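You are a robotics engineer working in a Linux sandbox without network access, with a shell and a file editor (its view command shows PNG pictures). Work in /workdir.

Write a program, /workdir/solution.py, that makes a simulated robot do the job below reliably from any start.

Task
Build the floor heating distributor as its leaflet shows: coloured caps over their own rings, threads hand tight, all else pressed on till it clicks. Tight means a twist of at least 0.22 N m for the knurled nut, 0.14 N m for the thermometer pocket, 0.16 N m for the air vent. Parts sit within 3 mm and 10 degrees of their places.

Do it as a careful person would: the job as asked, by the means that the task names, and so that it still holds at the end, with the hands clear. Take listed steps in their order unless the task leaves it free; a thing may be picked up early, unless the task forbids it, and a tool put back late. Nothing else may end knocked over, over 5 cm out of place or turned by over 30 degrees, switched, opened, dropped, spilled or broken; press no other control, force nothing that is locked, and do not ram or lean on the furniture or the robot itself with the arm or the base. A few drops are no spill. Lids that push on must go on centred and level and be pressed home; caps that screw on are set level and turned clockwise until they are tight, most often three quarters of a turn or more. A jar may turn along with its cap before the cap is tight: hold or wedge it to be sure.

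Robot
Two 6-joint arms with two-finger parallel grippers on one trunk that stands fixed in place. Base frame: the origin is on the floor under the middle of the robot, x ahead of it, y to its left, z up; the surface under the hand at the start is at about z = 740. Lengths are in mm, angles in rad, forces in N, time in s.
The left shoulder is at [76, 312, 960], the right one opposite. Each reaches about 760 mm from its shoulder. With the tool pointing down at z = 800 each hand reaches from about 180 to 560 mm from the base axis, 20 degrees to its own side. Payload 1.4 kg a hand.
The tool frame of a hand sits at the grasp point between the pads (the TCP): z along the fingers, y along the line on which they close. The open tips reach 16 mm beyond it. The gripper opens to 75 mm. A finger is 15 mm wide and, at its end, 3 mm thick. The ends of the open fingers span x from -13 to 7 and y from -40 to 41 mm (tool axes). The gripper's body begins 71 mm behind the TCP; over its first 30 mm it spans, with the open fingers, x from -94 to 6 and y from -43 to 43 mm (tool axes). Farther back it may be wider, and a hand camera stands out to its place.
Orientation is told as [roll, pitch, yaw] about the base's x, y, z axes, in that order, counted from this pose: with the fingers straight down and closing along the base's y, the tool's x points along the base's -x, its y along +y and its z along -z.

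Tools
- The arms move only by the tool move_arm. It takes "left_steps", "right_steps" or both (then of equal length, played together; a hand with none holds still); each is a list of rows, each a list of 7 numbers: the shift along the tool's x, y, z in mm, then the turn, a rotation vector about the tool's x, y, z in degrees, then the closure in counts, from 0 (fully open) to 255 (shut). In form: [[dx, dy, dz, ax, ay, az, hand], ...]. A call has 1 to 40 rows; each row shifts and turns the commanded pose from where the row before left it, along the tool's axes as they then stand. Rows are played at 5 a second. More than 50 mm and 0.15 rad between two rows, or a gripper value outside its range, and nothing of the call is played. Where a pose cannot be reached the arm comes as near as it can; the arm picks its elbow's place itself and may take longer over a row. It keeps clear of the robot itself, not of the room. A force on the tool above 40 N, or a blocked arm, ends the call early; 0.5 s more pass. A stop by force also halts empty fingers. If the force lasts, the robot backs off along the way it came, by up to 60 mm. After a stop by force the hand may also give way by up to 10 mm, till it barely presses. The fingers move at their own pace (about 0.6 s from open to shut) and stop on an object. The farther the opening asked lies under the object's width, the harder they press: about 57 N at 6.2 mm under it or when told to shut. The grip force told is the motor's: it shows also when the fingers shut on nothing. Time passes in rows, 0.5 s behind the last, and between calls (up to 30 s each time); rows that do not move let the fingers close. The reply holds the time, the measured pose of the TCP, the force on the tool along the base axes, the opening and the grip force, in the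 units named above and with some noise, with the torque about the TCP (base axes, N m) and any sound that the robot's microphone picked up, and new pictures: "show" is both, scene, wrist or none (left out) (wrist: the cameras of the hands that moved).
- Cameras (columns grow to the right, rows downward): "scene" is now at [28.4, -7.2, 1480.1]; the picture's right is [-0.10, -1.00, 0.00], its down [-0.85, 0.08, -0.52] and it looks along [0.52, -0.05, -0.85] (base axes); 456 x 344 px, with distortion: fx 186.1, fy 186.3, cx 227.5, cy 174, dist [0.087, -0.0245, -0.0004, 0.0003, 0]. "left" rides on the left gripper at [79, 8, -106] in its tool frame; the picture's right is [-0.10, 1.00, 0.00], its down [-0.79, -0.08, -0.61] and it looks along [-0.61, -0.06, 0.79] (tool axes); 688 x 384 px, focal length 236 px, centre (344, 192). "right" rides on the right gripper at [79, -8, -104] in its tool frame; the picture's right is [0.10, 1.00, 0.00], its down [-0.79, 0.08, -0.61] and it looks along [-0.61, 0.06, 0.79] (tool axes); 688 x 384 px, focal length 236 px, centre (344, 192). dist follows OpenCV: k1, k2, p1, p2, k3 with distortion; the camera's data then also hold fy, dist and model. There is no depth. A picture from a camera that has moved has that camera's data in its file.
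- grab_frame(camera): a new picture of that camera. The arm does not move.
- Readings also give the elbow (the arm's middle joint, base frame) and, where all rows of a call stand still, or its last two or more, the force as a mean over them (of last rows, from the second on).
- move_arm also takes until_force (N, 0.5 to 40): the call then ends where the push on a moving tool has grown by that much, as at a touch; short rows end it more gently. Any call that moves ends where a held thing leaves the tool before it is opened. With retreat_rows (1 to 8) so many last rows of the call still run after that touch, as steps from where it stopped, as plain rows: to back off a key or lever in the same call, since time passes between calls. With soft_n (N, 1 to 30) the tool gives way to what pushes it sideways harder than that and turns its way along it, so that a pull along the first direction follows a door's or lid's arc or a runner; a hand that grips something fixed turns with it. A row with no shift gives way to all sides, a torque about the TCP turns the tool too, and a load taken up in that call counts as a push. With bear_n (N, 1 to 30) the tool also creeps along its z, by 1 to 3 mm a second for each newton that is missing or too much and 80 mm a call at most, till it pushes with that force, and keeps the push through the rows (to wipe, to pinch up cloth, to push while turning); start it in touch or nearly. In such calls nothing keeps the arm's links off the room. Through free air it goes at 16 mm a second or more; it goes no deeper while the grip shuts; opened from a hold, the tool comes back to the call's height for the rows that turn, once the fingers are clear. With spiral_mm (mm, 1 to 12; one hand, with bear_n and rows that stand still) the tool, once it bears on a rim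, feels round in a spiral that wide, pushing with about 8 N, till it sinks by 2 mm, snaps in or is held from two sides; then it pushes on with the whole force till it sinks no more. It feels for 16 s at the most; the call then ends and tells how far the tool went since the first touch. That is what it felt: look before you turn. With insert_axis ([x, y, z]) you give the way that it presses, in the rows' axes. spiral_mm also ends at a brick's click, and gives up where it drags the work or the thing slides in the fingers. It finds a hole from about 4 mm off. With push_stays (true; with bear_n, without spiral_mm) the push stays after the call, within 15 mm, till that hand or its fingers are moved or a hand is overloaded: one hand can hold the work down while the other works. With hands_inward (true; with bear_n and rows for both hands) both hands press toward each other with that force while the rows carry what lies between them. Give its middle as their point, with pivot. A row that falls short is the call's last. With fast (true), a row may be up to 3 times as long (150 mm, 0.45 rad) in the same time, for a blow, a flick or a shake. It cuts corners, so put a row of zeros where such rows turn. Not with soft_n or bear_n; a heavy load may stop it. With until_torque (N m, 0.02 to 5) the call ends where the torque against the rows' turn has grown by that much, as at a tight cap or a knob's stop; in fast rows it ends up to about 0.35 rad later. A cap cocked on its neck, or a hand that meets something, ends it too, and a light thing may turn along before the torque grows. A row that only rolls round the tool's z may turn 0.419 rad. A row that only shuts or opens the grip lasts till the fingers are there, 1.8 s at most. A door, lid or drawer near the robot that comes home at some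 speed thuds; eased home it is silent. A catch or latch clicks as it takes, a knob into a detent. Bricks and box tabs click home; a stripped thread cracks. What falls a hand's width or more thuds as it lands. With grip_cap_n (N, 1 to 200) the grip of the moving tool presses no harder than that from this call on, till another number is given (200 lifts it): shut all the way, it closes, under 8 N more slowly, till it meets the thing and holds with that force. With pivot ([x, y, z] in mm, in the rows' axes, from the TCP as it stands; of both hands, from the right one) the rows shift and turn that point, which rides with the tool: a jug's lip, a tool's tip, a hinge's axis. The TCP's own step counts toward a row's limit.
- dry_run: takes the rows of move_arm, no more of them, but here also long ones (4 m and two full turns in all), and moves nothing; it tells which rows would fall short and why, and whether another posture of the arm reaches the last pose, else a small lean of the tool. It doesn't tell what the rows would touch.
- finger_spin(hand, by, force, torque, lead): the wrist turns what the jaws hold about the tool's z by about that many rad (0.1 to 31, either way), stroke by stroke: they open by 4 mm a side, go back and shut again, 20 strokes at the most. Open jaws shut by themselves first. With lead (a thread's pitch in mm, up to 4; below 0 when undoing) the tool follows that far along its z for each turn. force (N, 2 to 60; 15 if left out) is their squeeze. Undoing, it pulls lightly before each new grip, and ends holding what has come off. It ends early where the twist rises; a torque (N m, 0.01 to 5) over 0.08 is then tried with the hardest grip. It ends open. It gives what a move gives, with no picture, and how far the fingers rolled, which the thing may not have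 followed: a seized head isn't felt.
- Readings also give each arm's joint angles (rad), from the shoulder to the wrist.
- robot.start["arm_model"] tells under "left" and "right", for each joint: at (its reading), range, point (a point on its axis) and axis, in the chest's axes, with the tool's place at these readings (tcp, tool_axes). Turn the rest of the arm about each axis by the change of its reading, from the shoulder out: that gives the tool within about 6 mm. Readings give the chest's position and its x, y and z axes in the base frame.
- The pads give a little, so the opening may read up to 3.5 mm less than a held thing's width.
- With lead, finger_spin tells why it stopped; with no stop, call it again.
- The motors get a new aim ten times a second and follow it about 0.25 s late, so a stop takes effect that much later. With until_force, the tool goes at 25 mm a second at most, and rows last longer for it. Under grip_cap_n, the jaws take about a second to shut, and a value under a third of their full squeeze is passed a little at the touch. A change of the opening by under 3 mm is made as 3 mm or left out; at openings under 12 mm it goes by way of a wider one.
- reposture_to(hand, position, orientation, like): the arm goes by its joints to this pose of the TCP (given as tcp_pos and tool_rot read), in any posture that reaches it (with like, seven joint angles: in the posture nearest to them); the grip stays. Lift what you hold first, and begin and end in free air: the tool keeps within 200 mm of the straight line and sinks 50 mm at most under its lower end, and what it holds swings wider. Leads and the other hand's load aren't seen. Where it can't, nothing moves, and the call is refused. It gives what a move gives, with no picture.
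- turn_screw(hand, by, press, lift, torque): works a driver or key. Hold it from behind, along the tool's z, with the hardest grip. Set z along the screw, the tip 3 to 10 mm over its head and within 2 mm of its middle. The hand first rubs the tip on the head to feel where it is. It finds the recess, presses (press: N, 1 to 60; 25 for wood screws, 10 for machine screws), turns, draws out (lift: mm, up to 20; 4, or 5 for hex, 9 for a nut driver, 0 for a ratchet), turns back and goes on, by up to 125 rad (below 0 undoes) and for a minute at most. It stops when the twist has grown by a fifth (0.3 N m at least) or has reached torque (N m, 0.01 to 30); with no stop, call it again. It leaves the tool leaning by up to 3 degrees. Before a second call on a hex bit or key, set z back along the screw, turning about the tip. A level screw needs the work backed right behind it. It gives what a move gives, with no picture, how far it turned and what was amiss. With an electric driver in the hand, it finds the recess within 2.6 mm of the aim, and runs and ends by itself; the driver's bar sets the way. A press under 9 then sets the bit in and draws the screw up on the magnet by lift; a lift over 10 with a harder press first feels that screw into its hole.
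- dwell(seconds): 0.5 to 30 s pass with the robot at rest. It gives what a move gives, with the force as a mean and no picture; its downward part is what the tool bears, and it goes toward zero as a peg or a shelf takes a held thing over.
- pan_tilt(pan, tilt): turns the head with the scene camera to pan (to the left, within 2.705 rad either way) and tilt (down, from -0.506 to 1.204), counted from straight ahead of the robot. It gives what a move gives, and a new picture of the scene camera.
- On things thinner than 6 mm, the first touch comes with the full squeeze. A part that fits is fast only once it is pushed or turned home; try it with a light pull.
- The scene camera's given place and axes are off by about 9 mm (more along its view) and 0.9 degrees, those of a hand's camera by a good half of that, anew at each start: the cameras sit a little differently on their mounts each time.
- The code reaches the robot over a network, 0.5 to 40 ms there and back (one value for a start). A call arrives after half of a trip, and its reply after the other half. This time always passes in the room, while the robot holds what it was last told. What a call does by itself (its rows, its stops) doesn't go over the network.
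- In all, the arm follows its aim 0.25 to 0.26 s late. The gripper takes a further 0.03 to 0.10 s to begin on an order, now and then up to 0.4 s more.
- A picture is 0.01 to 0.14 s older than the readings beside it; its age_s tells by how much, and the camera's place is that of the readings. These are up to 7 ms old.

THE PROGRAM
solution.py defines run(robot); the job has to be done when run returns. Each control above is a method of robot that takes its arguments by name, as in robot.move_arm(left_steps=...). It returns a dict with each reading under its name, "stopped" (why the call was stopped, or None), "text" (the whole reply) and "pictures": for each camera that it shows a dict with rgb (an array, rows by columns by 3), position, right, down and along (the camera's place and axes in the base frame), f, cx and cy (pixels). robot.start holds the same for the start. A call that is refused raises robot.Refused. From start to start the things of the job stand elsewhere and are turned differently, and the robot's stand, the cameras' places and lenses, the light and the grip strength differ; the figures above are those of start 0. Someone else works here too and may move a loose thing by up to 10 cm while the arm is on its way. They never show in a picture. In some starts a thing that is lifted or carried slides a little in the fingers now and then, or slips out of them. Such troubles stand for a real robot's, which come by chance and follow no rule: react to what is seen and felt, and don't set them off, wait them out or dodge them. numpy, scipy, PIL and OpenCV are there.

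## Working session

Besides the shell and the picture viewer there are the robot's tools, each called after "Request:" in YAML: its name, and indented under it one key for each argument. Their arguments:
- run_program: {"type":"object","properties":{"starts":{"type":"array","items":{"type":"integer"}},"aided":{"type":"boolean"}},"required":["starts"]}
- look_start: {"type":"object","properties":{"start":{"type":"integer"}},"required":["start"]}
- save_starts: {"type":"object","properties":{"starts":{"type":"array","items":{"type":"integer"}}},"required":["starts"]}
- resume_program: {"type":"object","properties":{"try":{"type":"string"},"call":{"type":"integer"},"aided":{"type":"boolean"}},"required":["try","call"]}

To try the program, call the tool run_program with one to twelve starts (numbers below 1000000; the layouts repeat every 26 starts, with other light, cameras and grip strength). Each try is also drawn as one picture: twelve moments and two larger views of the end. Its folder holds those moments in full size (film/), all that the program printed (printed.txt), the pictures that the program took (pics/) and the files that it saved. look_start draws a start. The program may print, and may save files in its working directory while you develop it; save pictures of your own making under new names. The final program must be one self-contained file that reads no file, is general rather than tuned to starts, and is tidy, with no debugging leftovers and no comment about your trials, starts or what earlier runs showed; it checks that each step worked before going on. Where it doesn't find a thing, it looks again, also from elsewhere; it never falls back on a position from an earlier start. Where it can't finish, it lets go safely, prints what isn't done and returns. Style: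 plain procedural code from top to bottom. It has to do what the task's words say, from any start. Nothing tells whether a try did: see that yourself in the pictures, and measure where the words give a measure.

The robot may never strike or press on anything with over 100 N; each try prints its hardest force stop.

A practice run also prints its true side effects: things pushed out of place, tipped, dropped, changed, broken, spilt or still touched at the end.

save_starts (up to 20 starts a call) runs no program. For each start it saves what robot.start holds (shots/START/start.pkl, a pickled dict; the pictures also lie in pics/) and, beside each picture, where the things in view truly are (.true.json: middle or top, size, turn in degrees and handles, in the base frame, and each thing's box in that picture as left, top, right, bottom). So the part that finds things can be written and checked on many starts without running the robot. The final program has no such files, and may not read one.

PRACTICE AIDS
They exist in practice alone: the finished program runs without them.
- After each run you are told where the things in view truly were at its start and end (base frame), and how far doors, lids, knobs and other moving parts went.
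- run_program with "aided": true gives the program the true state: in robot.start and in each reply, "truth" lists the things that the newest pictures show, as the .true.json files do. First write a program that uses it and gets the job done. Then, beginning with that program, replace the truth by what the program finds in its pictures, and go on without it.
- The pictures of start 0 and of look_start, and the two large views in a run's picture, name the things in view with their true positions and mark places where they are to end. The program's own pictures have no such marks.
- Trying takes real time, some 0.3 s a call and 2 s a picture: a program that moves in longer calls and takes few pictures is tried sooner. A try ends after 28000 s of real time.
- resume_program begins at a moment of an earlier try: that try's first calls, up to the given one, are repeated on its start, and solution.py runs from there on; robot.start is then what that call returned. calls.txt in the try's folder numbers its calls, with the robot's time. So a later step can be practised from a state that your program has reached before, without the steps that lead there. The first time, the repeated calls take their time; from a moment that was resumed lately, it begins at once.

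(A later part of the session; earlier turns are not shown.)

```bash
cd /workdir; cat dev/p10.py | head -30; python3 dev/p10.py 020 2>&1 | awk 'length>0' | cut -c1-220 | grep -E "x|nut|dial" | head -90
```

```text
from lib import *
for run in sorted(os.path.basename(os.path.dirname(f)) for f in glob.glob(f'/workdir/runs/{sys.argv[1]}_*/out.txt')):
    line='';kind=None;te=''
    txt=open(f'/workdir/runs/{run}/out.txt').read().splitlines()
    for l in txt:
        m=re.match(r'\s*[\d.]+ #(\d+) (\w+) (.*)',l)
        if not m: continue
        tag,rest=m[2],m[3];vec=lambda key:np.array(re.search(key+r'=\[([^\]]*)\]',rest)[1].split(),float)
        if tag=='put_in':
            if line: print(line)
            line=f"{run[9:]:>2} {re.search('kind=(...)',rest)[1]} {rest.split('arm=')[1][0]} {rest.split(']')[-1]:9}"
        if tag=='see_hold': te=vec('TRUE-EST') if 'TRUE' in rest else np.full(3,np.nan)
        if tag=='aimed': mouth=vec('mouth');line+=f" | e{te[0]:.1f},{te[1]:.1f} a{(vec('foot')-mouth)[0]:.1f},{(vec('foot')-mouth)[1]:.1f}";k=0
        if tag=='feel' and (k:=k+1)<=2: f=vec('foot');line+=f" >{f[0]:.1f},{f[1]:.1f},{f[2]-mouth[2]:.1f}"
    print(line)
26 nut l t130h-25  | e-0.2,0.5 a-1.3,0.3 >-0.5,0.5,-4.4 >-0.3,0.3,-9.9
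26 nut r t126h25   | e-0.5,0.0 a-0.9,-0.7 >-0.2,-0.1,-5.8 >0.1,-0.4,-12.7
26 nut r t130h20   | e-0.1,0.2 a-1.4,-0.4 >2.0,1.5,-0.5 | e0.1,0.0 a-2.0,-0.6 >2.2,1.0,-1.4 | e-0.4,0.3 a0.1,-0.2 >3.1,0.8,-1.0 | e-0.7,-0.2 a-3.6,-1.6 >0.9,-0.0,-1.0 | e-0.1,0.3 a-2.1,0.2 >2.1,1.4,-0.9 | e-0.6,0.0 a-0.5
26 nut r t125h20   | e-1.0,0.1 a-1.6,-0.3 >0.1,-0.0,-6.2 >-0.3,-0.6,-12.2
26 nut r t132h15   | e-0.9,-0.0 a-0.8,-0.3 >2.7,0.5,-0.2 | e-1.3,0.4 a-0.2,0.5 >1.2,0.3,-1.2 | e-1.3,0.3 a0.1,0.3 >2.4,0.5,-1.3 | e-1.4,-0.2 a-2.9,-0.3 >0.1,0.8,-3.3 >-0.5,0.3,-9.9
27 nut l t129h-20  | e0.0,-0.0 a-1.0,0.1 >-0.8,0.1,-6.4 >-0.8,0.4,-12.5
27 nut r t128h30   | e1.3,1.3 a-0.5,-0.4 >1.3,1.2,-0.5 | e1.3,1.8 a-0.6,0.1 >1.7,0.5,-1.0 | e0.9,1.8 a1.1,-0.2 >2.4,1.3,-1.1 | e1.6,1.9 a-2.3,-1.5 >-2.5,-1.5,-5.0 >-2.1,-1.4,-11.1
27 nut r t138h25   | e0.1,0.8 a-0.8,0.2 >-0.2,0.5,-5.2 >-0.2,0.5,-11.4
27 nut r t137h20   | e0.7,1.1 a-0.6,-0.2 >-0.2,0.4,-6.0 >0.1,0.8,-11.2
28 nut r t126h40   | e0.2,0.8 a-1.2,-0.6 >-1.5,-1.1,-6.8 >-1.1,-0.8,-12.0
28 nut r t132h35   | e0.5,0.6 a-1.1,-0.2 >-0.3,-0.6,-4.4 >-0.3,-0.1,-12.3
28 nut r t138h30   | e0.1,-1.0 a0.4,-0.1 >3.8,1.4,-0.2 | e0.3,-0.6 a-0.7,-0.8 >3.5,0.7,-1.2 | e-0.1,-0.9 a0.5,0.2 >3.5,1.9,-1.4 | e0.2,-0.7 a-2.1,-1.5 >0.9,0.8,-1.7 | e-0.7,-0.4 a-0.4,0.2 >0.5,2.6,-1.5 | e-0.3,0.1 a1.0,-
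28 nut r t138h30   | e-0.5,-0.1 a0.1,-0.5 >-0.3,0.3,-5.7 >-0.4,0.8,-12.2
28 nut r t144h25   | e-0.3,-0.3 a-0.5,0.3 >-0.1,-0.9,-6.4 >-0.1,-0.8,-11.8
29 nut r t126h25   | e-0.9,0.3 a-1.1,-0.5 >0.2,-1.4,-5.2 >0.2,-0.4,-12.7
29 nut r t126h20   | e-1.1,-0.2 a-1.3,-0.1 >-0.3,-1.2,-4.8 >-0.3,-0.5,-9.9
29 nut r t130h15   | e-0.3,0.1 a-0.9,-0.1 >0.1,-0.6,-5.3 >0.0,-0.0,-11.5
29 nut r t132h10   | e0.3,0.4 a-1.1,-0.1 >-1.3,-0.2,-6.5 >-0.7,-0.2,-11.1
30 nut l t138h-9   | e0.1,-0.6 a-1.2,-0.1 >-0.1,1.0,-5.7 >0.1,0.3,-11.7
30 nut r t120h35   | e-0.5,-0.1 a-1.0,-0.4 >-0.7,-0.9,-5.6 >-0.0,-0.3,-9.4
30 nut r t126h30   | e-0.5,0.6 a-0.9,-0.6 >-0.9,-0.6,-5.8 >-0.7,-0.3,-11.4
30 nut r t133h25   | e-1.1,0.4 a-1.0,-1.0 >-0.6,-0.4,-6.2 >-0.3,0.3,-12.2
31 nut l t127h-20  | e-0.2,0.5 a-1.2,0.5 >-0.6,0.3,-5.3 >0.1,-0.9,-11.9
31 nut l t127h-25  | e-2.1,1.4 a-0.3,-0.0 >2.0,-0.0,-1.8 | e-1.9,1.4 a-0.8,0.0 >0.1,0.4,-5.2 >0.3,-0.1,-10.7
31 nut r t125h20   | e0.9,-0.3 a-1.7,-0.1 >-1.9,-0.1,-5.4 >-0.3,0.5,-11.9
31 nut r t127h16   | e0.2,0.2 a-1.0,-0.9 >-0.4,0.2,-6.6 >-1.0,0.0,-11.9
32 nut l t129h-15  | e0.8,-0.2 a-1.2,0.3 >-0.2,0.1,-5.9 >-0.3,0.5,-12.2
32 nut r t126h30   | e-0.1,-0.3 a-1.6,-0.9 >-0.5,-0.7,-5.2 >0.2,0.2,-9.5
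32 nut r t128h30   | e-0.3,-0.8 a-1.3,-0.5 >-0.2,0.3,-7.0 >0.1,-0.0,-12.0
32 nut r t126h25   | e-0.4,-0.7 a-0.9,-0.3 >-0.4,-0.7,-5.3 >0.5,-0.3,-11.5
33 nut r t126h30   | e0.8,0.1 a-1.2,-0.3 >-1.0,-0.9,-6.0 >-0.6,0.2,-11.6
33 nut r t132h25   | e0.7,0.3 a0.1,-0.2 >-0.2,0.1,-5.7 >-0.2,-0.7,-10.8
33 nut r t138h20   | e0.7,0.3 a-0.6,-0.5 >-0.4,-0.5,-4.9 >0.2,-0.6,-10.8
33 nut r t144h16   | e0.5,-0.0 a0.9,0.2 >-0.3,-0.3,-6.2 >-0.5,-0.0,-12.5
34 nut l t128h-25  | e-1.3,0.4 a-1.1,0.3 >-0.5,-0.2,-5.0 >0.2,-0.0,-10.0
34 nut r t126h25   | e-1.4,0.3 a-1.2,-1.0 >-0.4,-0.6,-4.7 >-0.2,-0.1,-11.2
34 nut r t131h20   | e1.8,0.9 a-0.9,-0.5 >-0.2,-0.7,-5.5 >-0.3,-0.4,-11.0
34 nut r t132h15   | e0.5,1.3 a-1.5,0.1 >-0.5,-0.7,-5.9 >-0.4,0.2,-12.0
35 nut r t130h30   | e0.6,0.4 a-1.2,-0.4 >-0.3,-0.4,-5.5 >-1.1,-1.2,-10.9
35 nut r t132h25   | e-1.1,0.7 a-0.5,-0.6 >-0.4,-0.5,-5.2 >0.7,0.2,-9.2 | e-1.0,0.0 a-0.4,-0.9 >-0.5,0.2,-4.4 >-0.3,0.4,-9.2
35 nut r t138h20   | e0.2,0.8 a-1.0,-0.3 >3.1,1.3,-0.7 | e-0.8,0.5 a-1.2,-0.5 >3.1,0.9,-0.7 | e-0.0,0.3 a1.6,0.7 >1.5,0.7,-1.7 | e-0.4,-0.0 a-2.1,-0.8 >-1.7,-1.1,-5.9 >-2.1,-0.2,-10.9
35 nut r t133h14   | e0.9,1.0 a-1.0,0.1 >1.9,0.6,-0.6 | e1.2,1.3 a-1.0,0.0 >2.3,0.8,-1.2 | e1.3,0.6 a0.1,0.1 >2.2,-0.0,-1.1 | e1.1,0.6 a-2.3,-0.4 >-2.7,0.1,-4.7 >-2.6,-1.0,-10.7
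51 nut r t125h35  
51 nut r t125h35   | e0.0,0.5 a-0.5,-1.2 >-1.2,-1.0,-6.4 >-0.6,0.1,-11.8
51 nut r t131h30   | e-0.5,0.9 a-0.8,-0.6 >-0.9,-0.3,-6.5 >-0.8,0.4,-12.2
51 nut r t133h25   | e-0.8,0.5 a-1.3,-0.6 >-0.2,-0.3,-5.4 >-0.5,-0.4,-11.0
51 nut r t138h20   | e-0.1,0.7 a-0.2,-0.3 >3.7,0.7,-0.6 | e-0.1,1.4 a-0.1,0.1 >-0.3,-0.2,-6.0 >0.1,-0.3,-10.1 | e-0.1,1.4 a1.4,0.7 >4.0,0.8,-1.2 | e0.3,1.6 a-1.5,-0.6 >-1.0,-1.2,-5.2 >-0.9,-1.2,-10.7
```

```bash
cd /workdir; awk '/put_in kind=nut/{n++} n==3 || n==4' runs/020_start26/out.txt | head -62 | cut -c1-210; echo ......;  awk '/put_in kind=nut/{n++} n==4' runs/020_start51/out.txt | head -32 | cut -c1-210
```

```text
 749.7 #381 put_in kind=nut arm=right tool=[ -9.7 -34.5  82.1]t130h20
 754.5 #383 see_hold kind=nut mark=0.44 loose=0.38 slid=False pose=[ -3.  -32.1 117.7]t1h-43 d=[1.48 0.11 0.89] a=0.3 TRUE-EST=[-0.1  0.2  0.3] t1 y129.0
 754.5 #383 axis_of kind=insert mark=0.79 pose=[  0.  -31.1  46.1]t0h29 TRUE-EST=[ 0.9  0.  -0.1] t0 y122.0
 758.9 #387 aimed along=-0.86 across=0 mouth=[  0.07 -31.03  78.5 ] foot=[ -1.28 -31.42  81.66]
 760.6 #388 feel height=72.50 foot=[ 2.02  1.52 77.97] force=[-0.1 -0.1  6. ]
 763.3 #391 see_hold kind=nut mark=0.41 loose=0.37 slid=False pose=[ -1.2 -33.  113.6]t0h-22 d=[ 0.01 -0.16  0.02] a=0.2 TRUE-EST=[0.1 0.  0.4] t0 y129.0
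 763.3 #391 axis_of kind=insert mark=0.77 pose=[ -0.1 -31.3  45.7]t0h59 TRUE-EST=[0.  0.2 0.3] t0 y122.0
 767.6 #395 aimed along=-0.85 across=0 mouth=[ -0.01 -31.17  78.5 ] foot=[ -2.01 -31.8   81.6 ]
 769.3 #396 feel height=72.50 foot=[ 2.19  1.03 77.08] force=[-1.6 -0.5  2.6]
 772.0 #399 see_hold kind=nut mark=0.43 loose=0.39 slid=False pose=[ -2.7 -34.3 115.1]t1h-15 d=[-0.01 -0.03  0.01] a=0.1 TRUE-EST=[-0.4  0.3 -0.1] t0 y129.0
 772.0 #399 axis_of kind=insert mark=0.75 pose=[ -0.1 -31.3  45.9]t0h49 TRUE-EST=[1.1 0.3 0.1] t0 y123.0
 776.6 #403 aimed along=0.75 across=0 mouth=[ -0.09 -31.26  78.5 ] foot=[  0.01 -31.43  80.94]
 778.3 #404 feel height=72.50 foot=[ 3.11  0.82 77.46] force=[-4.  -1.7  1.4]
 781.0 #407 see_hold kind=nut mark=0.42 loose=0.38 slid=False pose=[ -2.4 -33.8 115.1]t1h-11 d=[-0.01 -0.03 -0.  ] a=0.0 TRUE-EST=[-0.7 -0.2 -0.1] t0 y129.0
 781.0 #407 axis_of kind=insert mark=0.76 pose=[  0.  -31.3  45.9]t0h28 TRUE-EST=[-0.1  0.3  0.1] t0 y122.0
 785.6 #411 aimed along=-2.55 across=0 mouth=[  0.13 -31.27  78.5 ] foot=[ -3.48 -32.83  80.75]
 787.3 #412 feel height=72.50 foot=[ 0.9  -0.01 77.51] force=[3.2 0.3 1.3]
 790.0 #415 see_hold kind=nut mark=0.44 loose=0.37 slid=False pose=[ -1.9 -33.3 115.7]t0h-19 d=[-0.03  0.09 -0.03] a=0.1 TRUE-EST=[-0.1  0.3  0.3] t1 y129.0
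 790.0 #415 axis_of kind=insert mark=0.76 pose=[  0.1 -31.3  45.8]t0h31 TRUE-EST=[-0.2  0.2  0.2] t0 y122.0
 794.5 #419 aimed along=-0.85 across=1.20 mouth=[  0.18 -31.19  78.5 ] foot=[ -1.92 -31.    81.28]
 796.3 #420 feel height=72.50 foot=[ 2.06  1.44 77.57] force=[-0.4  0.5  4.2]
 798.9 #423 see_hold kind=nut mark=0.43 loose=0.37 slid=False pose=[ -2.4 -33.  115.4]t0h-19 d=[ 0.01  0.02 -0.04] a=0.1 TRUE-EST=[-0.6  0.   0.6] t1 y129.0
 798.9 #423 axis_of kind=insert mark=0.79 pose=[ -0.1 -31.2  45.9]t0h24 TRUE-EST=[1.  0.1 0.1] t0 y122.0
 803.3 #427 aimed along=-0.85 across=-1.20 mouth=[ -0.03 -31.13  78.5 ] foot=[ -0.54 -32.91  81.39]
 805.0 #428 feel height=72.50 foot=[ 0.49 -0.58 77.16] force=[-0.3 -0.3  4. ]
 807.7 #431 see_hold kind=nut mark=0.45 loose=0.39 slid=False pose=[ -2.2 -34.5 116. ]t1h-26 d=[-0.03 -0.02  0.01] a=0.1 TRUE-EST=[ 0.2  0.5 -0. ] t1 y129.0
 807.7 #431 axis_of kind=insert mark=0.79 pose=[ -0.1 -31.1  45.8]t0h52 TRUE-EST=[1.1 0.1 0.2] t0 y122.0
 812.2 #435 aimed along=2.35 across=0 mouth=[ -0.07 -31.1   78.5 ] foot=[  2.2  -30.63  81.34]
 814.0 #436 feel height=72.50 foot=[ 3.49  1.57 77.22] force=[-3.9 -1.   4. ]
 816.6 #439 see_hold kind=nut mark=0.39 loose=0.37 slid=False pose=[ -2.1 -33.9 114.3]t1h-7 d=[-0.02  0.01  0.  ] a=0.0 TRUE-EST=[-0.  -0.1  0.7] t0 y129.0
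 816.6 #439 axis_of kind=insert mark=0.78 pose=[ -0.1 -31.2  45.9]t0h81 TRUE-EST=[1.1 0.2 0.1] t0 y122.0
 821.0 #443 aimed along=-4.24 across=0 mouth=[ -0.08 -31.17  78.5 ] foot=[ -4.52 -33.14  82.7 ]
 822.8 #444 feel height=72.50 foot=[-1.49  0.23 76.3 ] force=[-6.9 -1.7  1.4]
 825.5 #447 see_hold kind=nut mark=0.40 loose=0.34 slid=False pose=[ -3.3 -33.2 114.9]t0h-30 d=[-0.01  0.04 -0.05] a=0.1 TRUE-EST=[0.2 0.3 0.1] t1 y129.0
 825.5 #447 axis_of kind=insert mark=0.77 pose=[ -0.1 -31.2  45.8]t0h53 TRUE-EST=[-0.   0.1  0.2] t0 y122.0
 830.0 #451 aimed along=0.75 across=1.20 mouth=[  0.02 -31.06  78.5 ] foot=[  1.15 -29.99  81.35]
 831.8 #452 feel height=72.50 foot=[ 3.52  1.87 77.77] force=[1.8 1.  2.7]
 834.5 #455 see_hold kind=nut mark=0.39 loose=0.37 slid=False pose=[ -2.  -32.9 115.6]t0h-13 d=[-0.01 -0.01 -0.  ] a=0.1 TRUE-EST=[-0.1 -0.1  0.4] t1 y129.0
 834.5 #455 axis_of kind=insert mark=0.78 pose=[ -0.  -31.2  45.9]t0h65 TRUE-EST=[1.  0.1 0.1] t0 y122.0
 839.0 #459 aimed along=0.75 across=-1.20 mouth=[  0.03 -31.12  78.5 ] foot=[  0.56 -32.52  80.87]
 840.7 #460 feel height=72.50 foot=[ 2.77  0.34 77.06] force=[ 1.2 -0.2  4. ]
nut: the part does not go in.
 843.4 #462 trouble text=the part does not go in
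 844.9 #463 deliver seat=inf place=1.84
 844.9 #463 set_down kind=nut tool=[-315.7  -10.4   10.2]t130h40 pose=[-308.   -4.   -9.]t0h24
 850.5 #465 see_hold kind=nut mark=0.73 loose=0.39 slid=False pose=[-309.1   -5.7   19.1]t0h84 d=[-0.15 -0.06  0.06] a=0.4 TRUE-EST=[ 0.1 -0.3 -0.1] t0 y148.0
 856.8 #471 see_again kind=nut own=0.88 mark=0.88 was=[-307.6   -2.8   -9. ]t0h24 pose=[-306.7   -3.7   -8.7]t0h-97 sunk=0.27 TRUE-EST=[-0.3 -0.3 -0.3] t0 y149.0
 856.8 #471 grasp kind=nut arm=right cost=0.71 awkward=0.10 makeshift=False tool=[-314.2  -10.3    9.3]t129h41 width=34 pose=[-306.7   -3.7   -9. ]t0h-97
 858.5 #473 see_again kind=nut own=0.88 mark=0.88 was=[-306.7   -3.7   -9. ]t0h-97 pose=[-306.6   -3.7   -8.8]t0h-168 sunk=0.18 TRUE-EST=[-0.4 -0.3 -0.2] t0 y149.0
 862.9 #477 close_on miss=[ 0.36  0.21  0.22 -0.    0.   -0.  ] force=[-0.4 -0.2  1.7]
 865.5 #480 see_hold kind=nut mark=0.51 loose=0.52 slid=False pose=[-307.3   -5.9   27.9]t4h37 d=[-0.63 -0.33  1.4 ] a=3.9 TRUE-EST=[-1.3 -0.5  1.1] t1 y149.0
 865.5 #480 deliver seat=0.44 place=inf
 865.5 #480 put_in kind=nut arm=right tool=[-10.5 -34.4  82.1]t125h20
 870.5 #482 see_hold kind=nut mark=0.36 loose=0.30 slid=False pose=[ -2.9 -34.1 118.6]t1h-169 d=[ 0.42  0.44 -1.14] a=1.3 TRUE-EST=[-1.   0.1  1.4] t3 y129.0
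 870.5 #482 axis_of kind=insert mark=0.79 pose=[ -0.1 -31.3  45.9]t0h105 TRUE-EST=[1.1 0.2 0.1] t0 y121.0
 875.1 #486 aimed along=-1.06 across=0 mouth=[ -0.14 -31.17  78.5 ] foot=[ -1.73 -31.47  79.29]
 876.6 #487 feel height=72.50 foot=[ 0.06 -0.02 72.31] force=[ 0.5  0.1 -0.3]
 878.0 #488 feel height=66.50 foot=[-0.35 -0.57 66.32] force=[-3.  -1.3  0. ]
 879.1 #489 feel height=62.50 foot=[ 0.65 -0.86 63.67] force=[-1.6  0.1  0.4]
 881.7 #492 check_seat kind=nut mark=0.44 off=[-0.    0.04  4.29 -0.01  0.   -0.17] TRUE-EST=[0. 0. 4.] t0 y129.0
 881.7 #492 stroke arm=right start=40.00 end=-10.00 tool=[ -8.6 -31.   74.2]t114h0 gain=-0.58
 883.8 #494 check_seat kind=nut mark=0.57 off=[ 0.04 -0.22  4.4   0.   -0.01 -0.02] TRUE-EST=[0. 0. 4.] t0 y129.0
......
 725.8 #356 put_in kind=nut arm=right tool=[ -9.3 -35.2  82.8]t133h25
 730.8 #358 see_hold kind=nut mark=0.31 loose=0.27 slid=False pose=[ -1.4 -30.5 118.3]t1h27 d=[ 0.33 -0.1  -0.15] a=0.7 TRUE-EST=[-0.8  0.5 -0.3] t1 y-85.0
 730.8 #358 axis_of kind=insert mark=0.78 pose=[  0.  -31.   45.7]t0h-81 TRUE-EST=[-1.   1.1  0.3] t0 y132.0
 735.4 #362 aimed along=-0.73 across=0 mouth=[  0.04 -31.13  78.5 ] foot=[ -1.23 -31.77  79.92]
 736.9 #363 feel height=72.50 foot=[-0.17 -0.31 73.14] force=[-1.8  0.3  0.8]
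 738.2 #364 feel height=66.50 foot=[-0.45 -0.36 67.46] force=[0.7 0.9 0.4]
 739.4 #365 feel height=62.50 foot=[ 0.07 -0.28 64.17] force=[-2.3 -0.3  0.8]
 742.4 #368 check_seat kind=nut mark=0.47 off=[ 0.16  0.08  4.22 -0.01  0.01  0.18] TRUE-EST=[-1.  1.  4.] t0 y-85.0
 742.4 #368 stroke arm=right start=40.00 end=-15.00 tool=[ -8.6 -31.   74.2]t114h0 gain=-0.48
 744.8 #370 check_seat kind=nut mark=0.48 off=[ 0.26 -0.05  4.   -0.    0.01 -0.46] TRUE-EST=[-1.  1.  4.] t0 y-85.0
 749.5 #374 close_on miss=[ 0.62 -0.07  0.1   0.   -0.   -0.  ] force=[ 0.2 -0.7  1.2]
 752.7 #376 turned total=26.69 twist=0.07 stop=False width=33.00 pad=[ -1.51 -29.37  69.88] force=[-1.4 -1.9  0.4]
 759.7 #378 turned total=81.59 twist=0.06 stop=False width=32.50 pad=[  0.19 -31.62  72.98] force=[-5.  -2.5  4.9]
 767.6 #380 turned total=136.79 twist=0.12 stop=False width=32.50 pad=[ -0.4  -31.34  72.37] force=[-4.2 -2.4  4.9]
 775.1 #382 turned total=191.56 twist=0.05 stop=False width=32.80 pad=[  0.17 -30.69  72.73] force=[-2.6 -2.5  3.7]
 781.8 #384 turned total=246.40 twist=0.12 stop=False width=32.30 pad=[  0.09 -31.42  72.45] force=[-5.9 -3.3  4.3]
 789.3 #386 turned total=300.97 twist=0.08 stop=False width=33.00 pad=[  0.69 -31.77  72.59] force=[-4.  -1.8  4.1]
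 796.3 #388 turned total=356.14 twist=0.13 stop=False width=32.10 pad=[  0.6  -31.06  72.75] force=[-5.3 -2.5  4.6]
 803.8 #390 turned total=411.06 twist=0.07 stop=False width=33.20 pad=[  0.68 -31.41  72.65] force=[-3.8 -2.1  4.7]
 811.1 #392 turned total=466.05 twist=0.09 stop=False width=31.90 pad=[  0.87 -31.4   72.56] force=[-4.  -1.6  3.9]
 818.6 #394 turned total=520.93 twist=0.03 stop=False width=33.20 pad=[  0.78 -31.21  73.35] force=[0.4 1.  3.6]
 825.8 #396 turned total=575.76 twist=0.12 stop=False width=31.70 pad=[  0.47 -31.29  72.86] force=[-5.3 -2.9  5.4]
 832.1 #398 turned total=630.64 twist=0.08 stop=False width=33.20 pad=[  0.88 -31.02  72.84] force=[-2.8 -2.5  2.6]
 840.1 #400 turned total=685.61 twist=0.04 stop=False width=31.70 pad=[  1.69 -31.82  73.66] force=[-1.1  0.2  4.8]
 847.5 #402 turned total=740.75 twist=0.10 stop=False width=33.20 pad=[  1.45 -31.64  73.09] force=[-4.2 -2.1  3.8]
 854.5 #404 turned total=795.63 twist=0.06 stop=False width=31.70 pad=[  1.57 -31.33  73.4 ] force=[-3.6 -2.7  3.7]
 861.2 #406 turned total=850.85 twist=0.06 stop=False width=33.00 pad=[  1.66 -31.43  73.51] force=[-5.8 -2.6  4.2]
 867.5 #408 turned total=905.64 twist=0.03 stop=False width=31.70 pad=[  1.94 -31.51  72.78] force=[-4.6 -2.3  3.7]
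 874.6 #410 turned total=960.61 twist=0.15 stop=False width=33.00 pad=[  0.86 -30.91  73.12] force=[-6.8 -4.3  5. ]
 887.8 #412 turned total=1015.53 twist=0.10 stop=False width=31.70 pad=[  1.66 -31.6   73.22] force=[-6.5 -3.3  3.7]
 898.5 #414 turned total=1070.44 twist=0.09 stop=False width=33.00 pad=[  1.67 -31.6   72.86] force=[-5.7 -2.9  3.8]
 908.0 #416 turned total=1123.20 twist=0.87 stop=False width=33.00 pad=[  2.51 -29.15  71.87] force=[-4.  -5.8  6. ]
```

```bash
cd /workdir; python3 dev/p10.py 020 2>&1 | awk 'length>0' | grep -v nut | awk -F'|' 'NF>2' | cut -c1-700;  awk '/put_in kind=dial/{n++} n>=1' runs/020_start51/out.txt | grep -v -E "axis_of|feel|aimed" | head -70 | cut -c1-200
```

```text
26 ins l t119h-26  | e0.7,-0.4 a-0.6,0.7 >2.2,-1.5,-1.2 | e1.4,-1.3 a-1.0,1.1 >-0.6,0.4,-2.9 >0.2,-0.4,-4.3
26 yel r t129h25   | e-0.6,-0.5 a-1.1,-1.0 >0.1,0.8,-2.3 | e-1.4,-0.1 a-0.3,-0.5 >0.4,0.1,-4.1 >0.2,0.9,-9.4
26 han l t125h-1   | e-1.6,0.9 a-1.3,0.1 >2.3,-1.2,0.2 | e-1.9,0.0 a-0.7,0.1 >0.0,-0.3,-5.7 >0.3,-0.7,-9.1
27 gre r t139h25   | e1.5,1.4 a-1.2,-0.2 >-0.7,-1.0,-2.4 | e0.5,2.1 a-2.0,-0.8 >-1.3,0.1,-3.6 >-0.9,-0.4,-11.6
28 blu r t144h25   | e0.6,-0.4 a0.2,0.2 >2.9,1.4,-1.0 | e0.3,0.0 a0.2,-0.5 >0.4,0.4,-6.2 >0.3,0.2,-12.7
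28 tip r t144h20   | e1.4,0.6 a0.1,0.3 >0.9,0.2,-0.6 | e1.5,-0.2 a-0.2,0.5 >-0.6,-1.2,-5.3 >-0.5,-0.0,-9.3
30 red l t144h-9   | e0.4,0.0 a-0.2,0.4 >2.9,0.9,-0.5 | e0.5,0.3 a-0.4,0.6 >2.6,-0.0,-1.2 | e0.2,0.6 a1.3,-0.1 >4.0,0.1,-1.4 | e0.5,1.0 a-1.9,0.8 >0.6,0.1,-1.2 | e-0.5,0.3 a-0.7,1.8 >2.4,2.1,-1.0 | e0.6,0.3 a-1.2,-0.4 >-0.2,-0.5,-6.2 >-0.6,-0.8,-12.7
30 yel l t144h-15  | e-0.6,1.0 a0.1,0.0 >2.3,-1.0,-1.6 | e0.1,0.6 a1.1,-0.4 >1.6,-0.9,-1.1 | e-0.5,1.0 a1.1,-0.2 >4.3,-1.2,-1.0 | e-0.7,1.0 a-1.1,0.5 >-1.0,-0.2,-5.9 >-0.8,-0.3,-10.0
31 yel l t127h-20  | e-1.5,-0.6 a-0.5,1.1 >3.0,-0.1,-0.0 | e-1.4,-0.3 a-0.5,0.6 >0.9,-0.2,-1.8 | e-1.1,0.1 a2.8,-1.0 >0.8,-0.2,-4.8 >0.5,0.0,-12.5
31 dia l t132h-15  | e0.5,-1.0 a-0.8,0.1 >2.0,-0.4,-1.4 | e0.6,-0.8 a-1.3,-0.0 >-1.1,1.0,-5.3 >-0.6,0.6,-10.8
34 dia l t129h-20  | e-1.1,1.0 a-0.1,0.0 >-0.6,-1.6,-2.2 | e-0.3,0.9 a-0.7,0.7 >-1.1,-0.5,-5.4 >-1.4,-0.9,-9.8
34 han l t126h1    | enan,nan a-1.1,0.4 >2.9,-1.1,-0.2 | enan,nan a-0.9,-0.3 >0.3,-0.9,-4.8 >0.6,-1.0,-9.3
51 blu r t138h20   | e0.3,1.7 a-1.5,-0.3 >2.4,0.2,-0.0 | e-1.5,0.1 a-0.1,0.0 >0.2,-0.5,-4.4 >0.1,-0.1,-10.6
51 poc l t138h-14  | e0.2,0.8 a-0.3,-0.3 >-0.2,-0.0,-2.0 | e0.4,0.7 a-0.5,0.7 >-0.3,-0.2,-6.0 >-0.1,0.1,-11.5
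51 dia l t150h-15  | e-2.0,0.4 a2.0,-0.6 >-0.8,-0.4,-1.8 | e-2.5,0.7 a-0.5,-0.5 >1.1,-0.5,-1.2 | e-1.8,1.0 a2.4,-1.0 >0.8,-0.6,-1.5 | e-2.6,0.8 a-3.4,0.8 >-1.4,0.0,-2.2 | e-2.8,0.8 a0.0,0.6 >1.0,0.8,-1.5 | e-2.0,0.4 a-2.3,-1.1 >0.3,-1.7,-1.2 | e-2.4,1.1 a4.0,-1.6 >2.9,-1.3,-1.4 | e-2.4,1.2 a-4.6,0.8 >-2.9,0.4,-2.1 | e-2.8,1.3 a1.3,0.4 >1.7,0.6,-1.1 | e-1.8,1.2 a0.9,-1.9 >1.6,-2.0,-0.9
51 dia l t150h-16  | e-2.1,0.6 a10.6,-3.4 >-0.9,-0.1,-1.4 | e-2.9,0.8 a-0.4,-0.1 >1.7,-0.6,-1.7 | e-2.7,0.6 a1.0,-0.4 >4.1,-0.6,-3.3 | e-2.6,1.3 a-5.8,1.8 >-0.7,-0.1,-2.4 | e-3.1,0.7 a-0.0,1.2 >1.2,1.0,-1.7 | e-3.0,1.2 a-1.0,-1.4 >1.7,-2.2,-2.6 >1.6,-1.5,-3.8
1747.2 #860 put_in kind=dial arm=left tool=[ -7.5 157.   85.5]t150h-15
1751.6 #862 see_hold kind=dial mark=0.45 loose=0.38 slid=False pose=[ -4.  154.9  78.7]t1h-73 d=[-0.03  0.19 -0.11] a=0.3 TRUE-EST=[-2.   0.4  0.3] t1 y-89.0
1758.4 #869 see_hold kind=dial mark=0.35 loose=0.30 slid=False pose=[  0.7 154.4  83. ]t1h-142 d=[ 0.01  0.11 -0.08] a=0.3 TRUE-EST=[-2.5  0.7  1. ] t1 y-89.0
1765.0 #876 see_hold kind=dial mark=0.38 loose=0.32 slid=False pose=[ -0.3 153.   81.6]t0h-16 d=[ 0.12 -0.07 -0.01] a=0.3 TRUE-EST=[-1.8  1.   0.4] t1 y-90.0
1771.8 #883 see_hold kind=dial mark=0.39 loose=0.34 slid=False pose=[ -0.3 153.3  79.6]t0h-143 d=[-0.1   0.05 -0.01] a=0.3 TRUE-EST=[-2.6  0.8  0.4] t1 y-90.0
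1778.5 #890 see_hold kind=dial mark=0.36 loose=0.31 slid=False pose=[ -0.  153.2  82.6]t0h178 d=[-0.13 -0.05  0.14] a=0.2 TRUE-EST=[-2.8  0.8  0.4] t1 y-90.0
1785.3 #897 see_hold kind=dial mark=0.38 loose=0.34 slid=False pose=[ -1.  153.7  80.1]t0h-59 d=[ 0.17  0.11 -0.12] a=0.3 TRUE-EST=[-2.   0.4  0.9] t1 y-90.0
1791.9 #904 see_hold kind=dial mark=0.36 loose=0.31 slid=False pose=[ -0.6 151.9  79.5]t0h43 d=[-0.   -0.07 -0.02] a=0.1 TRUE-EST=[-2.4  1.1  0.5] t1 y-90.0
1798.7 #911 see_hold kind=dial mark=0.39 loose=0.34 slid=False pose=[ -1.7 153.9  78.1]t0h-3 d=[-0.06  0.05  0.1 ] a=0.0 TRUE-EST=[-2.4  1.2  0.9] t2 y-90.0
1805.3 #918 see_hold kind=dial mark=0.34 loose=0.29 slid=False pose=[ -0.1 152.6  82.3]t0h146 d=[-0.07 -0.04  0.  ] a=0.2 TRUE-EST=[-2.8  1.3  0.7] t1 y-90.0
1812.0 #925 see_hold kind=dial mark=0.35 loose=0.31 slid=False pose=[ -0.2 152.8  81.1]t0h56 d=[ 0.13  0.02 -0.08] a=0.3 TRUE-EST=[-1.8  1.2  0.9] t1 y-90.0
dial: the part does not go in.
1818.7 #931 trouble text=the part does not go in
1819.8 #932 deliver seat=inf place=1.84
1819.8 #932 set_down kind=dial tool=[-249.5  140.6   23.6]t150h-134 pose=[-275.5  114.5   -6.7]t60h45
1825.6 #934 see_hold kind=dial mark=0.47 loose=0.42 slid=False pose=[-274.5  112.9   21. ]t61h45 d=[ 0.19 -0.06  0.02] a=1.5 TRUE-EST=[-0.2 -0.4 -0.7] t61 y-37.0
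1832.0 #940 see_again kind=dial own=0.37 mark=0.37 was=[-275.4  113.8   -6.7]t60h45 pose=[-276.7  112.9   -6.9]t59h47 sunk=-0.23 TRUE-EST=[ 0.8  0.3 -0.3] t58 y-36.0
1832.0 #940 grasp kind=dial arm=left cost=0.67 awkward=0.02 makeshift=False tool=[-251.3  140.2   23.4]t151h-133 width=41.40 pose=[-276.7  112.9   -6.7]t59h47
1833.7 #942 see_again kind=dial own=0.38 mark=0.38 was=[-276.7  112.9   -6.7]t59h47 pose=[-276.6  112.8   -7. ]t59h47 sunk=-0.29 TRUE-EST=[ 0.7  0.4 -0.4] t58 y-36.0
1838.0 #946 close_on miss=[ 0.01 -0.19 -0.08  0.    0.    0.  ] force=[0.  1.1 1.1]
1841.2 #949 see_hold kind=dial mark=0.50 loose=0.44 slid=False pose=[-277.   112.9   30.5]t59h47 d=[0.3  0.03 0.55] a=0.4 TRUE-EST=[ 0.1 -0.6  0.2] t58 y-36.0
1841.2 #949 deliver seat=0.37 place=inf
1841.2 #949 put_in kind=dial arm=left tool=[ -6.6 156.9  86.1]t150h-16
1846.8 #951 see_hold kind=dial mark=0.37 loose=0.31 slid=False pose=[ -1.3 155.3  81.5]t2h170 d=[-0.05  0.22 -0.12] a=1.7 TRUE-EST=[-2.1  0.6  0.5] t1 y-93.0
1852.1 #956 see_hold kind=dial mark=0.38 loose=0.32 slid=False pose=[ -4.2 155.3  78.4]t1h-42 d=[ 0.05  0.08 -0.02] a=0.5 TRUE-EST=[-2.9  0.8  0.6] t1 y-93.0
1859.2 #963 see_hold kind=dial mark=0.41 loose=0.37 slid=False pose=[ -4.6 154.2  77.6]t1h26 d=[-0.1  -0.29  0.18] a=0.5 TRUE-EST=[-2.7  0.6  1.4] t1 y-94.0
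1866.2 #970 see_hold kind=dial mark=0.40 loose=0.35 slid=False pose=[ -1.3 155.8  80.4]t1h-169 d=[-0.1   0.11 -0.06] a=0.3 TRUE-EST=[-2.6  1.3  0.6] t0 y-93.0
1873.1 #977 see_hold kind=dial mark=0.42 loose=0.37 slid=False pose=[ -2.9 155.3  79.5]t0h71 d=[-0.02 -0.09  0.02] a=0.2 TRUE-EST=[-3.1  0.7  1.5] t1 y-94.0
1879.9 #984 see_hold kind=dial mark=0.41 loose=0.36 slid=False pose=[ -4.1 155.9  78.8]t0h-23 d=[ 0.13  0.17 -0.05] a=0.3 TRUE-EST=[-3.   1.2  1.2] t1 y-94.0
1888.5 #991 wriggle was=[  1.59 153.47  65.62] foot=[ -4.09 155.39  48.53]
1889.9 #992 push force=5 read=[ 1.8 -0.4 12.8] moved=[-2.52 -0.32  2.5 ] lag=[-0.15  2.26 -2.32  3.68 -0.17 -0.08] off=[ 0.15 -1.65  2.7  -1.18  0.22  0.06] stop=None clicked=False
1894.7 #996 check_seat kind=dial mark=0.10 off=[ 1.65 -0.61  7.81 -0.02 -0.02  0.03] TRUE-EST=[-1.   1.  20.6] t1 y-94.0
1899.7 #1000 check_seat kind=dial mark=0.09 off=[ 0.63  0.17  8.06 -0.01 -0.01  0.08] TRUE-EST=[-1.   1.  20.6] t1 y-94.0
dial: the part is not in its seat.
1899.7 #1000 trouble text=the part is not in its seat
1910.7 #1008 search place=[  0. 155.  10.] views=3 missing=['dial']
1923.2 #1012 search place=[-110.   95.   10.] views=2 missing=['dial']
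1937.0 #1016 search place=[-110.  285.   10.] views=2 missing=['dial']
1952.5 #1021 search place=[-110.  -95.   10.] views=2 missing=[]
1952.5 #1021 grasp kind=dial arm=left cost=0.63 awkward=0.09 makeshift=False tool=[ -6.3 156.7 103.2]t144h-13 width=41.40 pose=[ -0.4 156.2  59. ]t1h-95
1963.2 #1024 see_again kind=dial own=0.52 mark=0.52 was=[ -0.4 156.2  59. ]t1h-95 pose=[  0.7 155.9  58.5]t1h-149 sunk=-0.47 TRUE-EST=[-1.3  0.3  0.5] t1 y-94.0
1967.6 #1028 close_on miss=[ 0.19  0.06 -0.18 -0.    0.   -0.  ] force=[ 1.9 -1.2  0.6]
1970.8 #1031 see_hold kind=dial mark=0.21 loose=0.15 slid=False pose=[  0.9 154.7  95.3]t3h107 d=[-0.57 -0.75  0.66] a=3.1 TRUE-EST=[-1.6  0.3  0.7] t3 y-93.0
1970.8 #1031 deliver seat=0.59 place=inf
1970.8 #1031 put_in kind=dial arm=left tool=[ -6.8 156.4  82.6]t145h-11
1972.4 #1033 see_hold kind=dial mark=0.23 loose=0.16 slid=False pose=[ -0.3 156.5  82.9]t0h133 d=[-0.11  0.04 -0.12] a=0.3 TRUE-EST=[-1.6  0.4  0.1] t1 y-92.0
1986.0 #1042 wriggle was=[  0.79 155.71  49.44] foot=[  0.63 155.66  46.94]
1987.5 #1043 push force=5 read=[ 0.2 -0.3  8.1] moved=[-0.1   0.71  0.33] lag=[-0.03  0.56  0.63  3.17 -0.67  0.12] off=[ 0.03  0.05 -0.22  0.28  0.34 -0.03] stop=None clicked=False
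1989.1 #1044 push force=10 read=[-1.3  1.2 13. ] moved=[-2.22  0.92 -2.46] lag=[-0.05  1.02  0.89  6.33 -0.97  0.1 ] off=[ 0.06  0.19 -0.07  0.57  0.31  0.08] stop=None clicked=False
1990.6 #1045 push force=15 read=[ 4.3 -0.2 11.4] moved=[ -3.84   0.96 -10.69] lag=[ 0.07  1.51  0.03 10.99 -0.89  0.2 ] off=[-0.01  0.51  1.12 -0.65 -0.09  0.07] stop=None clicked=False
1992.2 #1046 heard: snap
1992.2 #1046 push force=19 read=[ 6.1 -2.6 19.7] moved=[ -6.48   2.47 -17.52] lag=[ 0.1   1.79  1.3  13.61 -1.06  0.26] off=[-0.1   1.03  1.36 -0.5  -0.19  0.08] stop=None clicked=True
1996.9 #1050 check_seat kind=dial mark=0.48 off=[ 0.65  0.51  1.15  0.   -0.   -0.02] TRUE-EST=[0.  1.  1.6] t1 y-91.0
1996.9 #1050 done kind=dial
1996.9 #1050 grasp kind=tip arm=right cost=4.37 awkward=0.35 makeshift=True tool=[-174.4 -165.4   13.3]t180h-156 width=16.60 pose=[-175.9 -165.7   -1.2]t90h11
2009.8 #1053 see_again kind=tip own=0.43 mark=0.64 was=[-175.9 -165.7   -1.2]t90h11 pose=[-168.7 -165.2   -8.9]t0h90 sunk=0 TRUE-EST=[-0.3  0.2  0.4] t0 y86.0
2018.8 #1059 see_again kind=tip own=-1.00 mark=0.70 was=[-175.9 -165.7   -1.2]t90h11 pose=[-168.6 -165.3   -8.9]t0h158 sunk=0 TRUE-EST=[-0.4  0.3  0.4] t0 y86.0
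2018.8 #1059 grasp kind=tip arm=right cost=1.43 awkward=0.38 makeshift=False tool=[-176.5 -165.3   10.7]t144h0 width=16.60 pose=[-168.6 -165.3   -8.9]t0h158
2022.0 #1061 see_again kind=tip own=0.75 mark=0.75 was=[-168.6 -165.3   -8.9]t0h158 pose=[-167.9 -165.7   -8.6]t0h-153 sunk=0.29 TRUE-EST=[-1.1  0.8  0.1] t0 y86.0
2022.0 #1061 grasp kind=tip arm=right cost=2.89 awkward=0.66 makeshift=False tool=[-172.7 -166.    12.7]t162h3 width=16.60 pose=[-167.9 -165.7   -8.9]t0h-153
2024.2 #1063 see_again kind=tip own=0.68 mark=0.68 was=[-167.9 -165.7   -8.9]t0h-153 pose=[-168.3 -166.1   -8.8]t0h-138 sunk=0.07 TRUE-EST=[-0.6  1.1  0.3] t0 y86.0
2024.2 #1063 grasp kind=tip arm=right cost=1.51 awkward=0.45 makeshift=False tool=[-176.3 -165.9   10.7]t144h-1 width=16.60 pose=[-168.3 -166.1   -8.9]t0h-138
2026.4 #1065 see_again kind=tip own=0.77 mark=0.77 was=[-168.3 -166.1   -8.9]t0h-138 pose=[-168.  -165.3   -8.6]t0h-127 sunk=0.26 TRUE-EST=[-1.   0.4  0.1] t0 y86.0
2030.7 #1069 close_on miss=[-0.47 -0.4  -0.49  0.    0.   -0.  ] force=[-0.5  0.4  0.4]
2033.3 #1072 see_hold kind=tip mark=0.60 loose=0.53 slid=False pose=[-168.2 -164.9   30.3]t0h-156 d=[-0.67  0.01 -0.43] a=0.2 TRUE-EST=[-0.8 -0.   0.2] t0 y86.0
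2033.3 #1072 deliver seat=0.57 place=1.88
2033.3 #1072 put_in kind=tip arm=right tool=[  -7.7 -157.1  120.1]t144h15
2037.8 #1074 see_hold kind=tip mark=0.59 loose=0.51 slid=False pose=[   0.5 -154.5  125.9]t0h-164 d=[-0.09  0.04 -0.13] a=0.1 TRUE-EST=[-1.4  1.5 -0.4] t0 y101.0
2045.4 #1080 push force=5 read=[-2.6 -0.7  4.8] moved=[-1.18  0.09 -1.34] lag=[-0.04  0.78 -0.15  3.9   0.06 -0.  ] off=[ 0.04 -0.17  0.57 -0.29  0.03 -0.01] stop=None clicked=False
2046.9 #1081 heard: snap
```

```bash
cd /workdir; awk '/put_in kind=dial/{n++} n>=1' runs/020_start51/out.txt | grep -E "axis_of|feel|aimed|put_in|travel" | sed -n '1,14p;32,56p' | cut -c1-200; cd dev; cat calls.py; python3 calls.py 020_start51 950 957 | cut -c1-250
```

```text
1747.2 #860 put_in kind=dial arm=left tool=[ -7.5 157.   85.5]t150h-15
1751.6 #862 axis_of kind=pocket mark=0.87 pose=[  0.1 154.8  27.8]t0h55 TRUE-EST=[-1.2  1.1  0.2] t0 y-31.0
1754.6 #865 aimed along=0.26 across=0 mouth=[  0.25 154.98  69.4 ] foot=[  2.28 154.38  74.31]
1756.3 #866 feel height=63.40 foot=[-0.83 -0.4  67.64] force=[ 3.5 -1.   7.4]
1758.4 #869 axis_of kind=pocket mark=0.97 pose=[  0.2 154.8  27.8]t0h46 TRUE-EST=[-1.3  1.1  0.2] t0 y-31.0
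1761.4 #872 aimed along=0.22 across=0 mouth=[  0.35 154.96  69.4 ] foot=[ -0.16 154.51  70.23]
1763.0 #873 feel height=63.40 foot=[ 1.05 -0.54 68.21] force=[ 3.  -1.2  6.7]
1765.0 #876 axis_of kind=pocket mark=0.94 pose=[  0.1 154.7  27.8]t0h38 TRUE-EST=[-1.2  1.2  0.2] t0 y-31.0
1768.0 #879 aimed along=1.83 across=0 mouth=[  0.34 154.88  69.4 ] foot=[  2.7  153.83  73.27]
1769.8 #880 feel height=63.40 foot=[ 0.83 -0.63 67.88] force=[ 4.2 -1.   8. ]
1771.8 #883 axis_of kind=pocket mark=0.93 pose=[  0.1 154.8  27.8]t0h32 TRUE-EST=[-1.2  1.2  0.2] t0 y-31.0
1774.8 #886 aimed along=-1.47 across=0 mouth=[  0.38 154.93  69.4 ] foot=[ -3.05 155.74  69.9 ]
1776.4 #887 feel height=63.40 foot=[-1.45  0.03 67.17] force=[-1.3 -0.9  5.2]
1778.5 #890 axis_of kind=pocket mark=0.96 pose=[  0.2 154.8  27.7]t0h37 TRUE-EST=[-1.3  1.1  0.3] t0 y-31.0
1841.2 #949 put_in kind=dial arm=left tool=[ -6.6 156.9  86.1]t150h-16
1846.8 #951 axis_of kind=pocket mark=0.94 pose=[  0.1 154.8  27.7]t0h30 TRUE-EST=[-1.2  1.1  0.3] t0 y-31.0
1848.0 #952 aimed along=0.21 across=0 mouth=[  0.33 154.94  69.4 ] foot=[ 10.89 151.49  89.17]
1850.1 #953 feel height=63.40 foot=[-0.88 -0.14 67.96] force=[ 2.5 -0.6  8.2]
1852.1 #956 axis_of kind=pocket mark=0.85 pose=[  0.2 154.8  28. ]t0h40 TRUE-EST=[-1.3  1.1 -0. ] t0 y-31.0
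1855.5 #959 aimed along=0.32 across=0 mouth=[  0.36 154.95  69.4 ] foot=[ -0.03 154.84  72.38]
1857.2 #960 feel height=63.40 foot=[ 1.66 -0.64 67.74] force=[ 1.6 -0.7  5.5]
1859.2 #963 axis_of kind=pocket mark=0.87 pose=[  0.1 154.7  28. ]t0h54 TRUE-EST=[-1.2  1.2  0. ] t0 y-31.0
1862.3 #966 aimed along=1.91 across=0 mouth=[  0.31 154.95  69.4 ] foot=[  1.27 154.57  71.65]
1864.0 #967 feel height=63.40 foot=[ 4.08 -0.56 66.08] force=[-2.9  0.3  0.2]
1866.2 #970 axis_of kind=pocket mark=0.88 pose=[  0.2 154.8  28. ]t0h39 TRUE-EST=[-1.3  1.2 -0. ] t0 y-31.0
1869.3 #973 aimed along=-1.44 across=0 mouth=[  0.4  154.94  69.4 ] foot=[ -5.43 156.75  69.12]
1871.0 #974 feel height=63.40 foot=[-0.7  -0.06 67.02] force=[-2.   0.5  0.8]
1873.1 #977 axis_of kind=pocket mark=0.87 pose=[  0.1 154.8  28. ]t0h28 TRUE-EST=[-1.3  1.1 -0. ] t0 y-31.0
1876.1 #980 aimed along=0.29 across=1.20 mouth=[  0.43 154.95  69.4 ] foot=[  0.42 156.12  71.41]
1877.8 #981 feel height=63.40 foot=[ 1.22  0.97 67.72] force=[-0.1 -0.2  6.3]
1879.9 #984 axis_of kind=pocket mark=0.86 pose=[  0.2 154.8  28.1]t0h37 TRUE-EST=[-1.3  1.1 -0.1] t0 y-31.0
1883.0 #987 aimed along=0.30 across=-1.20 mouth=[  0.38 154.98  69.4 ] foot=[ -0.6  153.53  72.75]
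1884.8 #988 feel height=63.40 foot=[ 1.66 -2.24 66.81] force=[-1.9  0.9  3.5]
1886.1 #989 feel height=57.40 foot=[ 1.59 -1.53 65.62] force=[-4.7  1.4  7.2]
1970.8 #1031 put_in kind=dial arm=left tool=[ -6.8 156.4  82.6]t145h-11
1972.4 #1033 axis_of kind=pocket mark=0.96 pose=[  0.1 154.8  27.8]t0h52 TRUE-EST=[-0.2  1.1  0.2] t0 y-31.0
1975.5 #1036 aimed along=-0.10 across=0 mouth=[  0.26 154.94  69.4 ] foot=[ -0.65 155.2   72.15]
1977.2 #1037 feel height=63.40 foot=[ 1.09  0.17 63.33] force=[-1.7  0.8 -0.4]
1978.5 #1038 feel height=57.40 foot=[ 1.01  0.58 58.03] force=[-4.2  2.6  1.5]
from lib import *
def replay(run):
    """yields (n,name,kw,reply,notes) and the arms as of the 'found' note"""
    L=read_log(run);arms=next(x[2]['arms'] for x in L if x[0]=='note' and x[1]=='found');return L,[Record(**a) for a in arms]
if __name__=='__main__':
    run=sys.argv[1];a,b=map(int,sys.argv[2:4]);L,arms=replay(run);n=-1;job=Record(arms=arms,clicked=False)
    for x in L:
        if x[0]=='note': continue
        n+=1
        if a<=n<=b and x[0]=='move_arm':
            take_readings(job,x[2]);arm=arms['right_steps' in x[1]];rows=x[1][arm.name+'_steps']
            print(n,arm.name[0],len(rows),'rows',np.sum(rows,0)[:6].round(1),'tool',brief(tool_pose(arm)),'F',arm.force,'T',arm.torque,'w',arm.width,'q',arm.q,x[2]['stopped'] or '',[l for l in x[2]['text'].splitlines() if ':' not in l[:22] or l.startswith(('note','heard'))][:2])
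950 l 24 rows [-166.8  -46.6  -48.9   -0.7  -49.3   67. ] tool [ -8.3 157.5 129.5]t150h-16 F [0.7 0.5 0.3] T [ 0.    0.03 -0.01] w 40.3 q [0.28 1.08 0.63 0.87 1.59 0.02]  ["left joints allow a turn about the tool's z of: [2.094, -2.094]"]
952 l 2 rows [ 0.5 -0.9  4.6  0.4  1.6  0.2] tool [  2.9 154.2 137. ]t149h-16 F [-4.6  0.8  8.3] T [ 0.01  0.09 -0.01] w 40.3 q [0.28 1.19 0.39 0.98 1.58 0.01]  ["left joints allow a turn about the tool's z of: [2.094, -2.094]"]
953 l 8 rows [ 7.  -0.1 12.1  0.  -0.  -0. ] tool [ -6.6 156.9 116.1]t152h-16 F [ 2.5 -0.6  8.2] T [0.   0.15 0.04] w 40.3 q [0.28 1.15 0.53 0.92 1.58 0.01]  ["left joints allow a turn about the tool's z of: [2.094, -2.094]"]
954 l 3 rows [-5.   0.1 -8.6 -0.   0.   0. ] tool [ -5.1 155.9 121.3]t151h-16 F [-7.7  2.  -2.5] T [ 0.   -0.05  0.04] w 40.3 q [0.28 1.18 0.46 0.96 1.58 0.01]  ["left joints allow a turn about the tool's z of: [2.094, -2.094]"]
955 l 2 rows [-3.8  0.  -7.  -0.   0.   0. ] tool [ -5.8 156.6 128.6]t152h-16 F [ 4.5 -0.5 -1.5] T [0.   0.07 0.03] w 40.3 q [0.28 1.21 0.37 1.03 1.58 0.02]  ["left joints allow a turn about the tool's z of: [2.094, -2.094]"]
957 l 2 rows [-2.1  0.6  3.5  0.2 -0.6 -0.3] tool [ -2.5 156.3 127.4]t151h-17 F [ 0.1  0.1 -0.5] T [ 0.04  0.03 -0.01] w 40.3 q [0.28 1.24 0.31 1.05 1.58 0.01]  ["left joints allow a turn about the tool's z of: [2.094, -2.094]"]
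```

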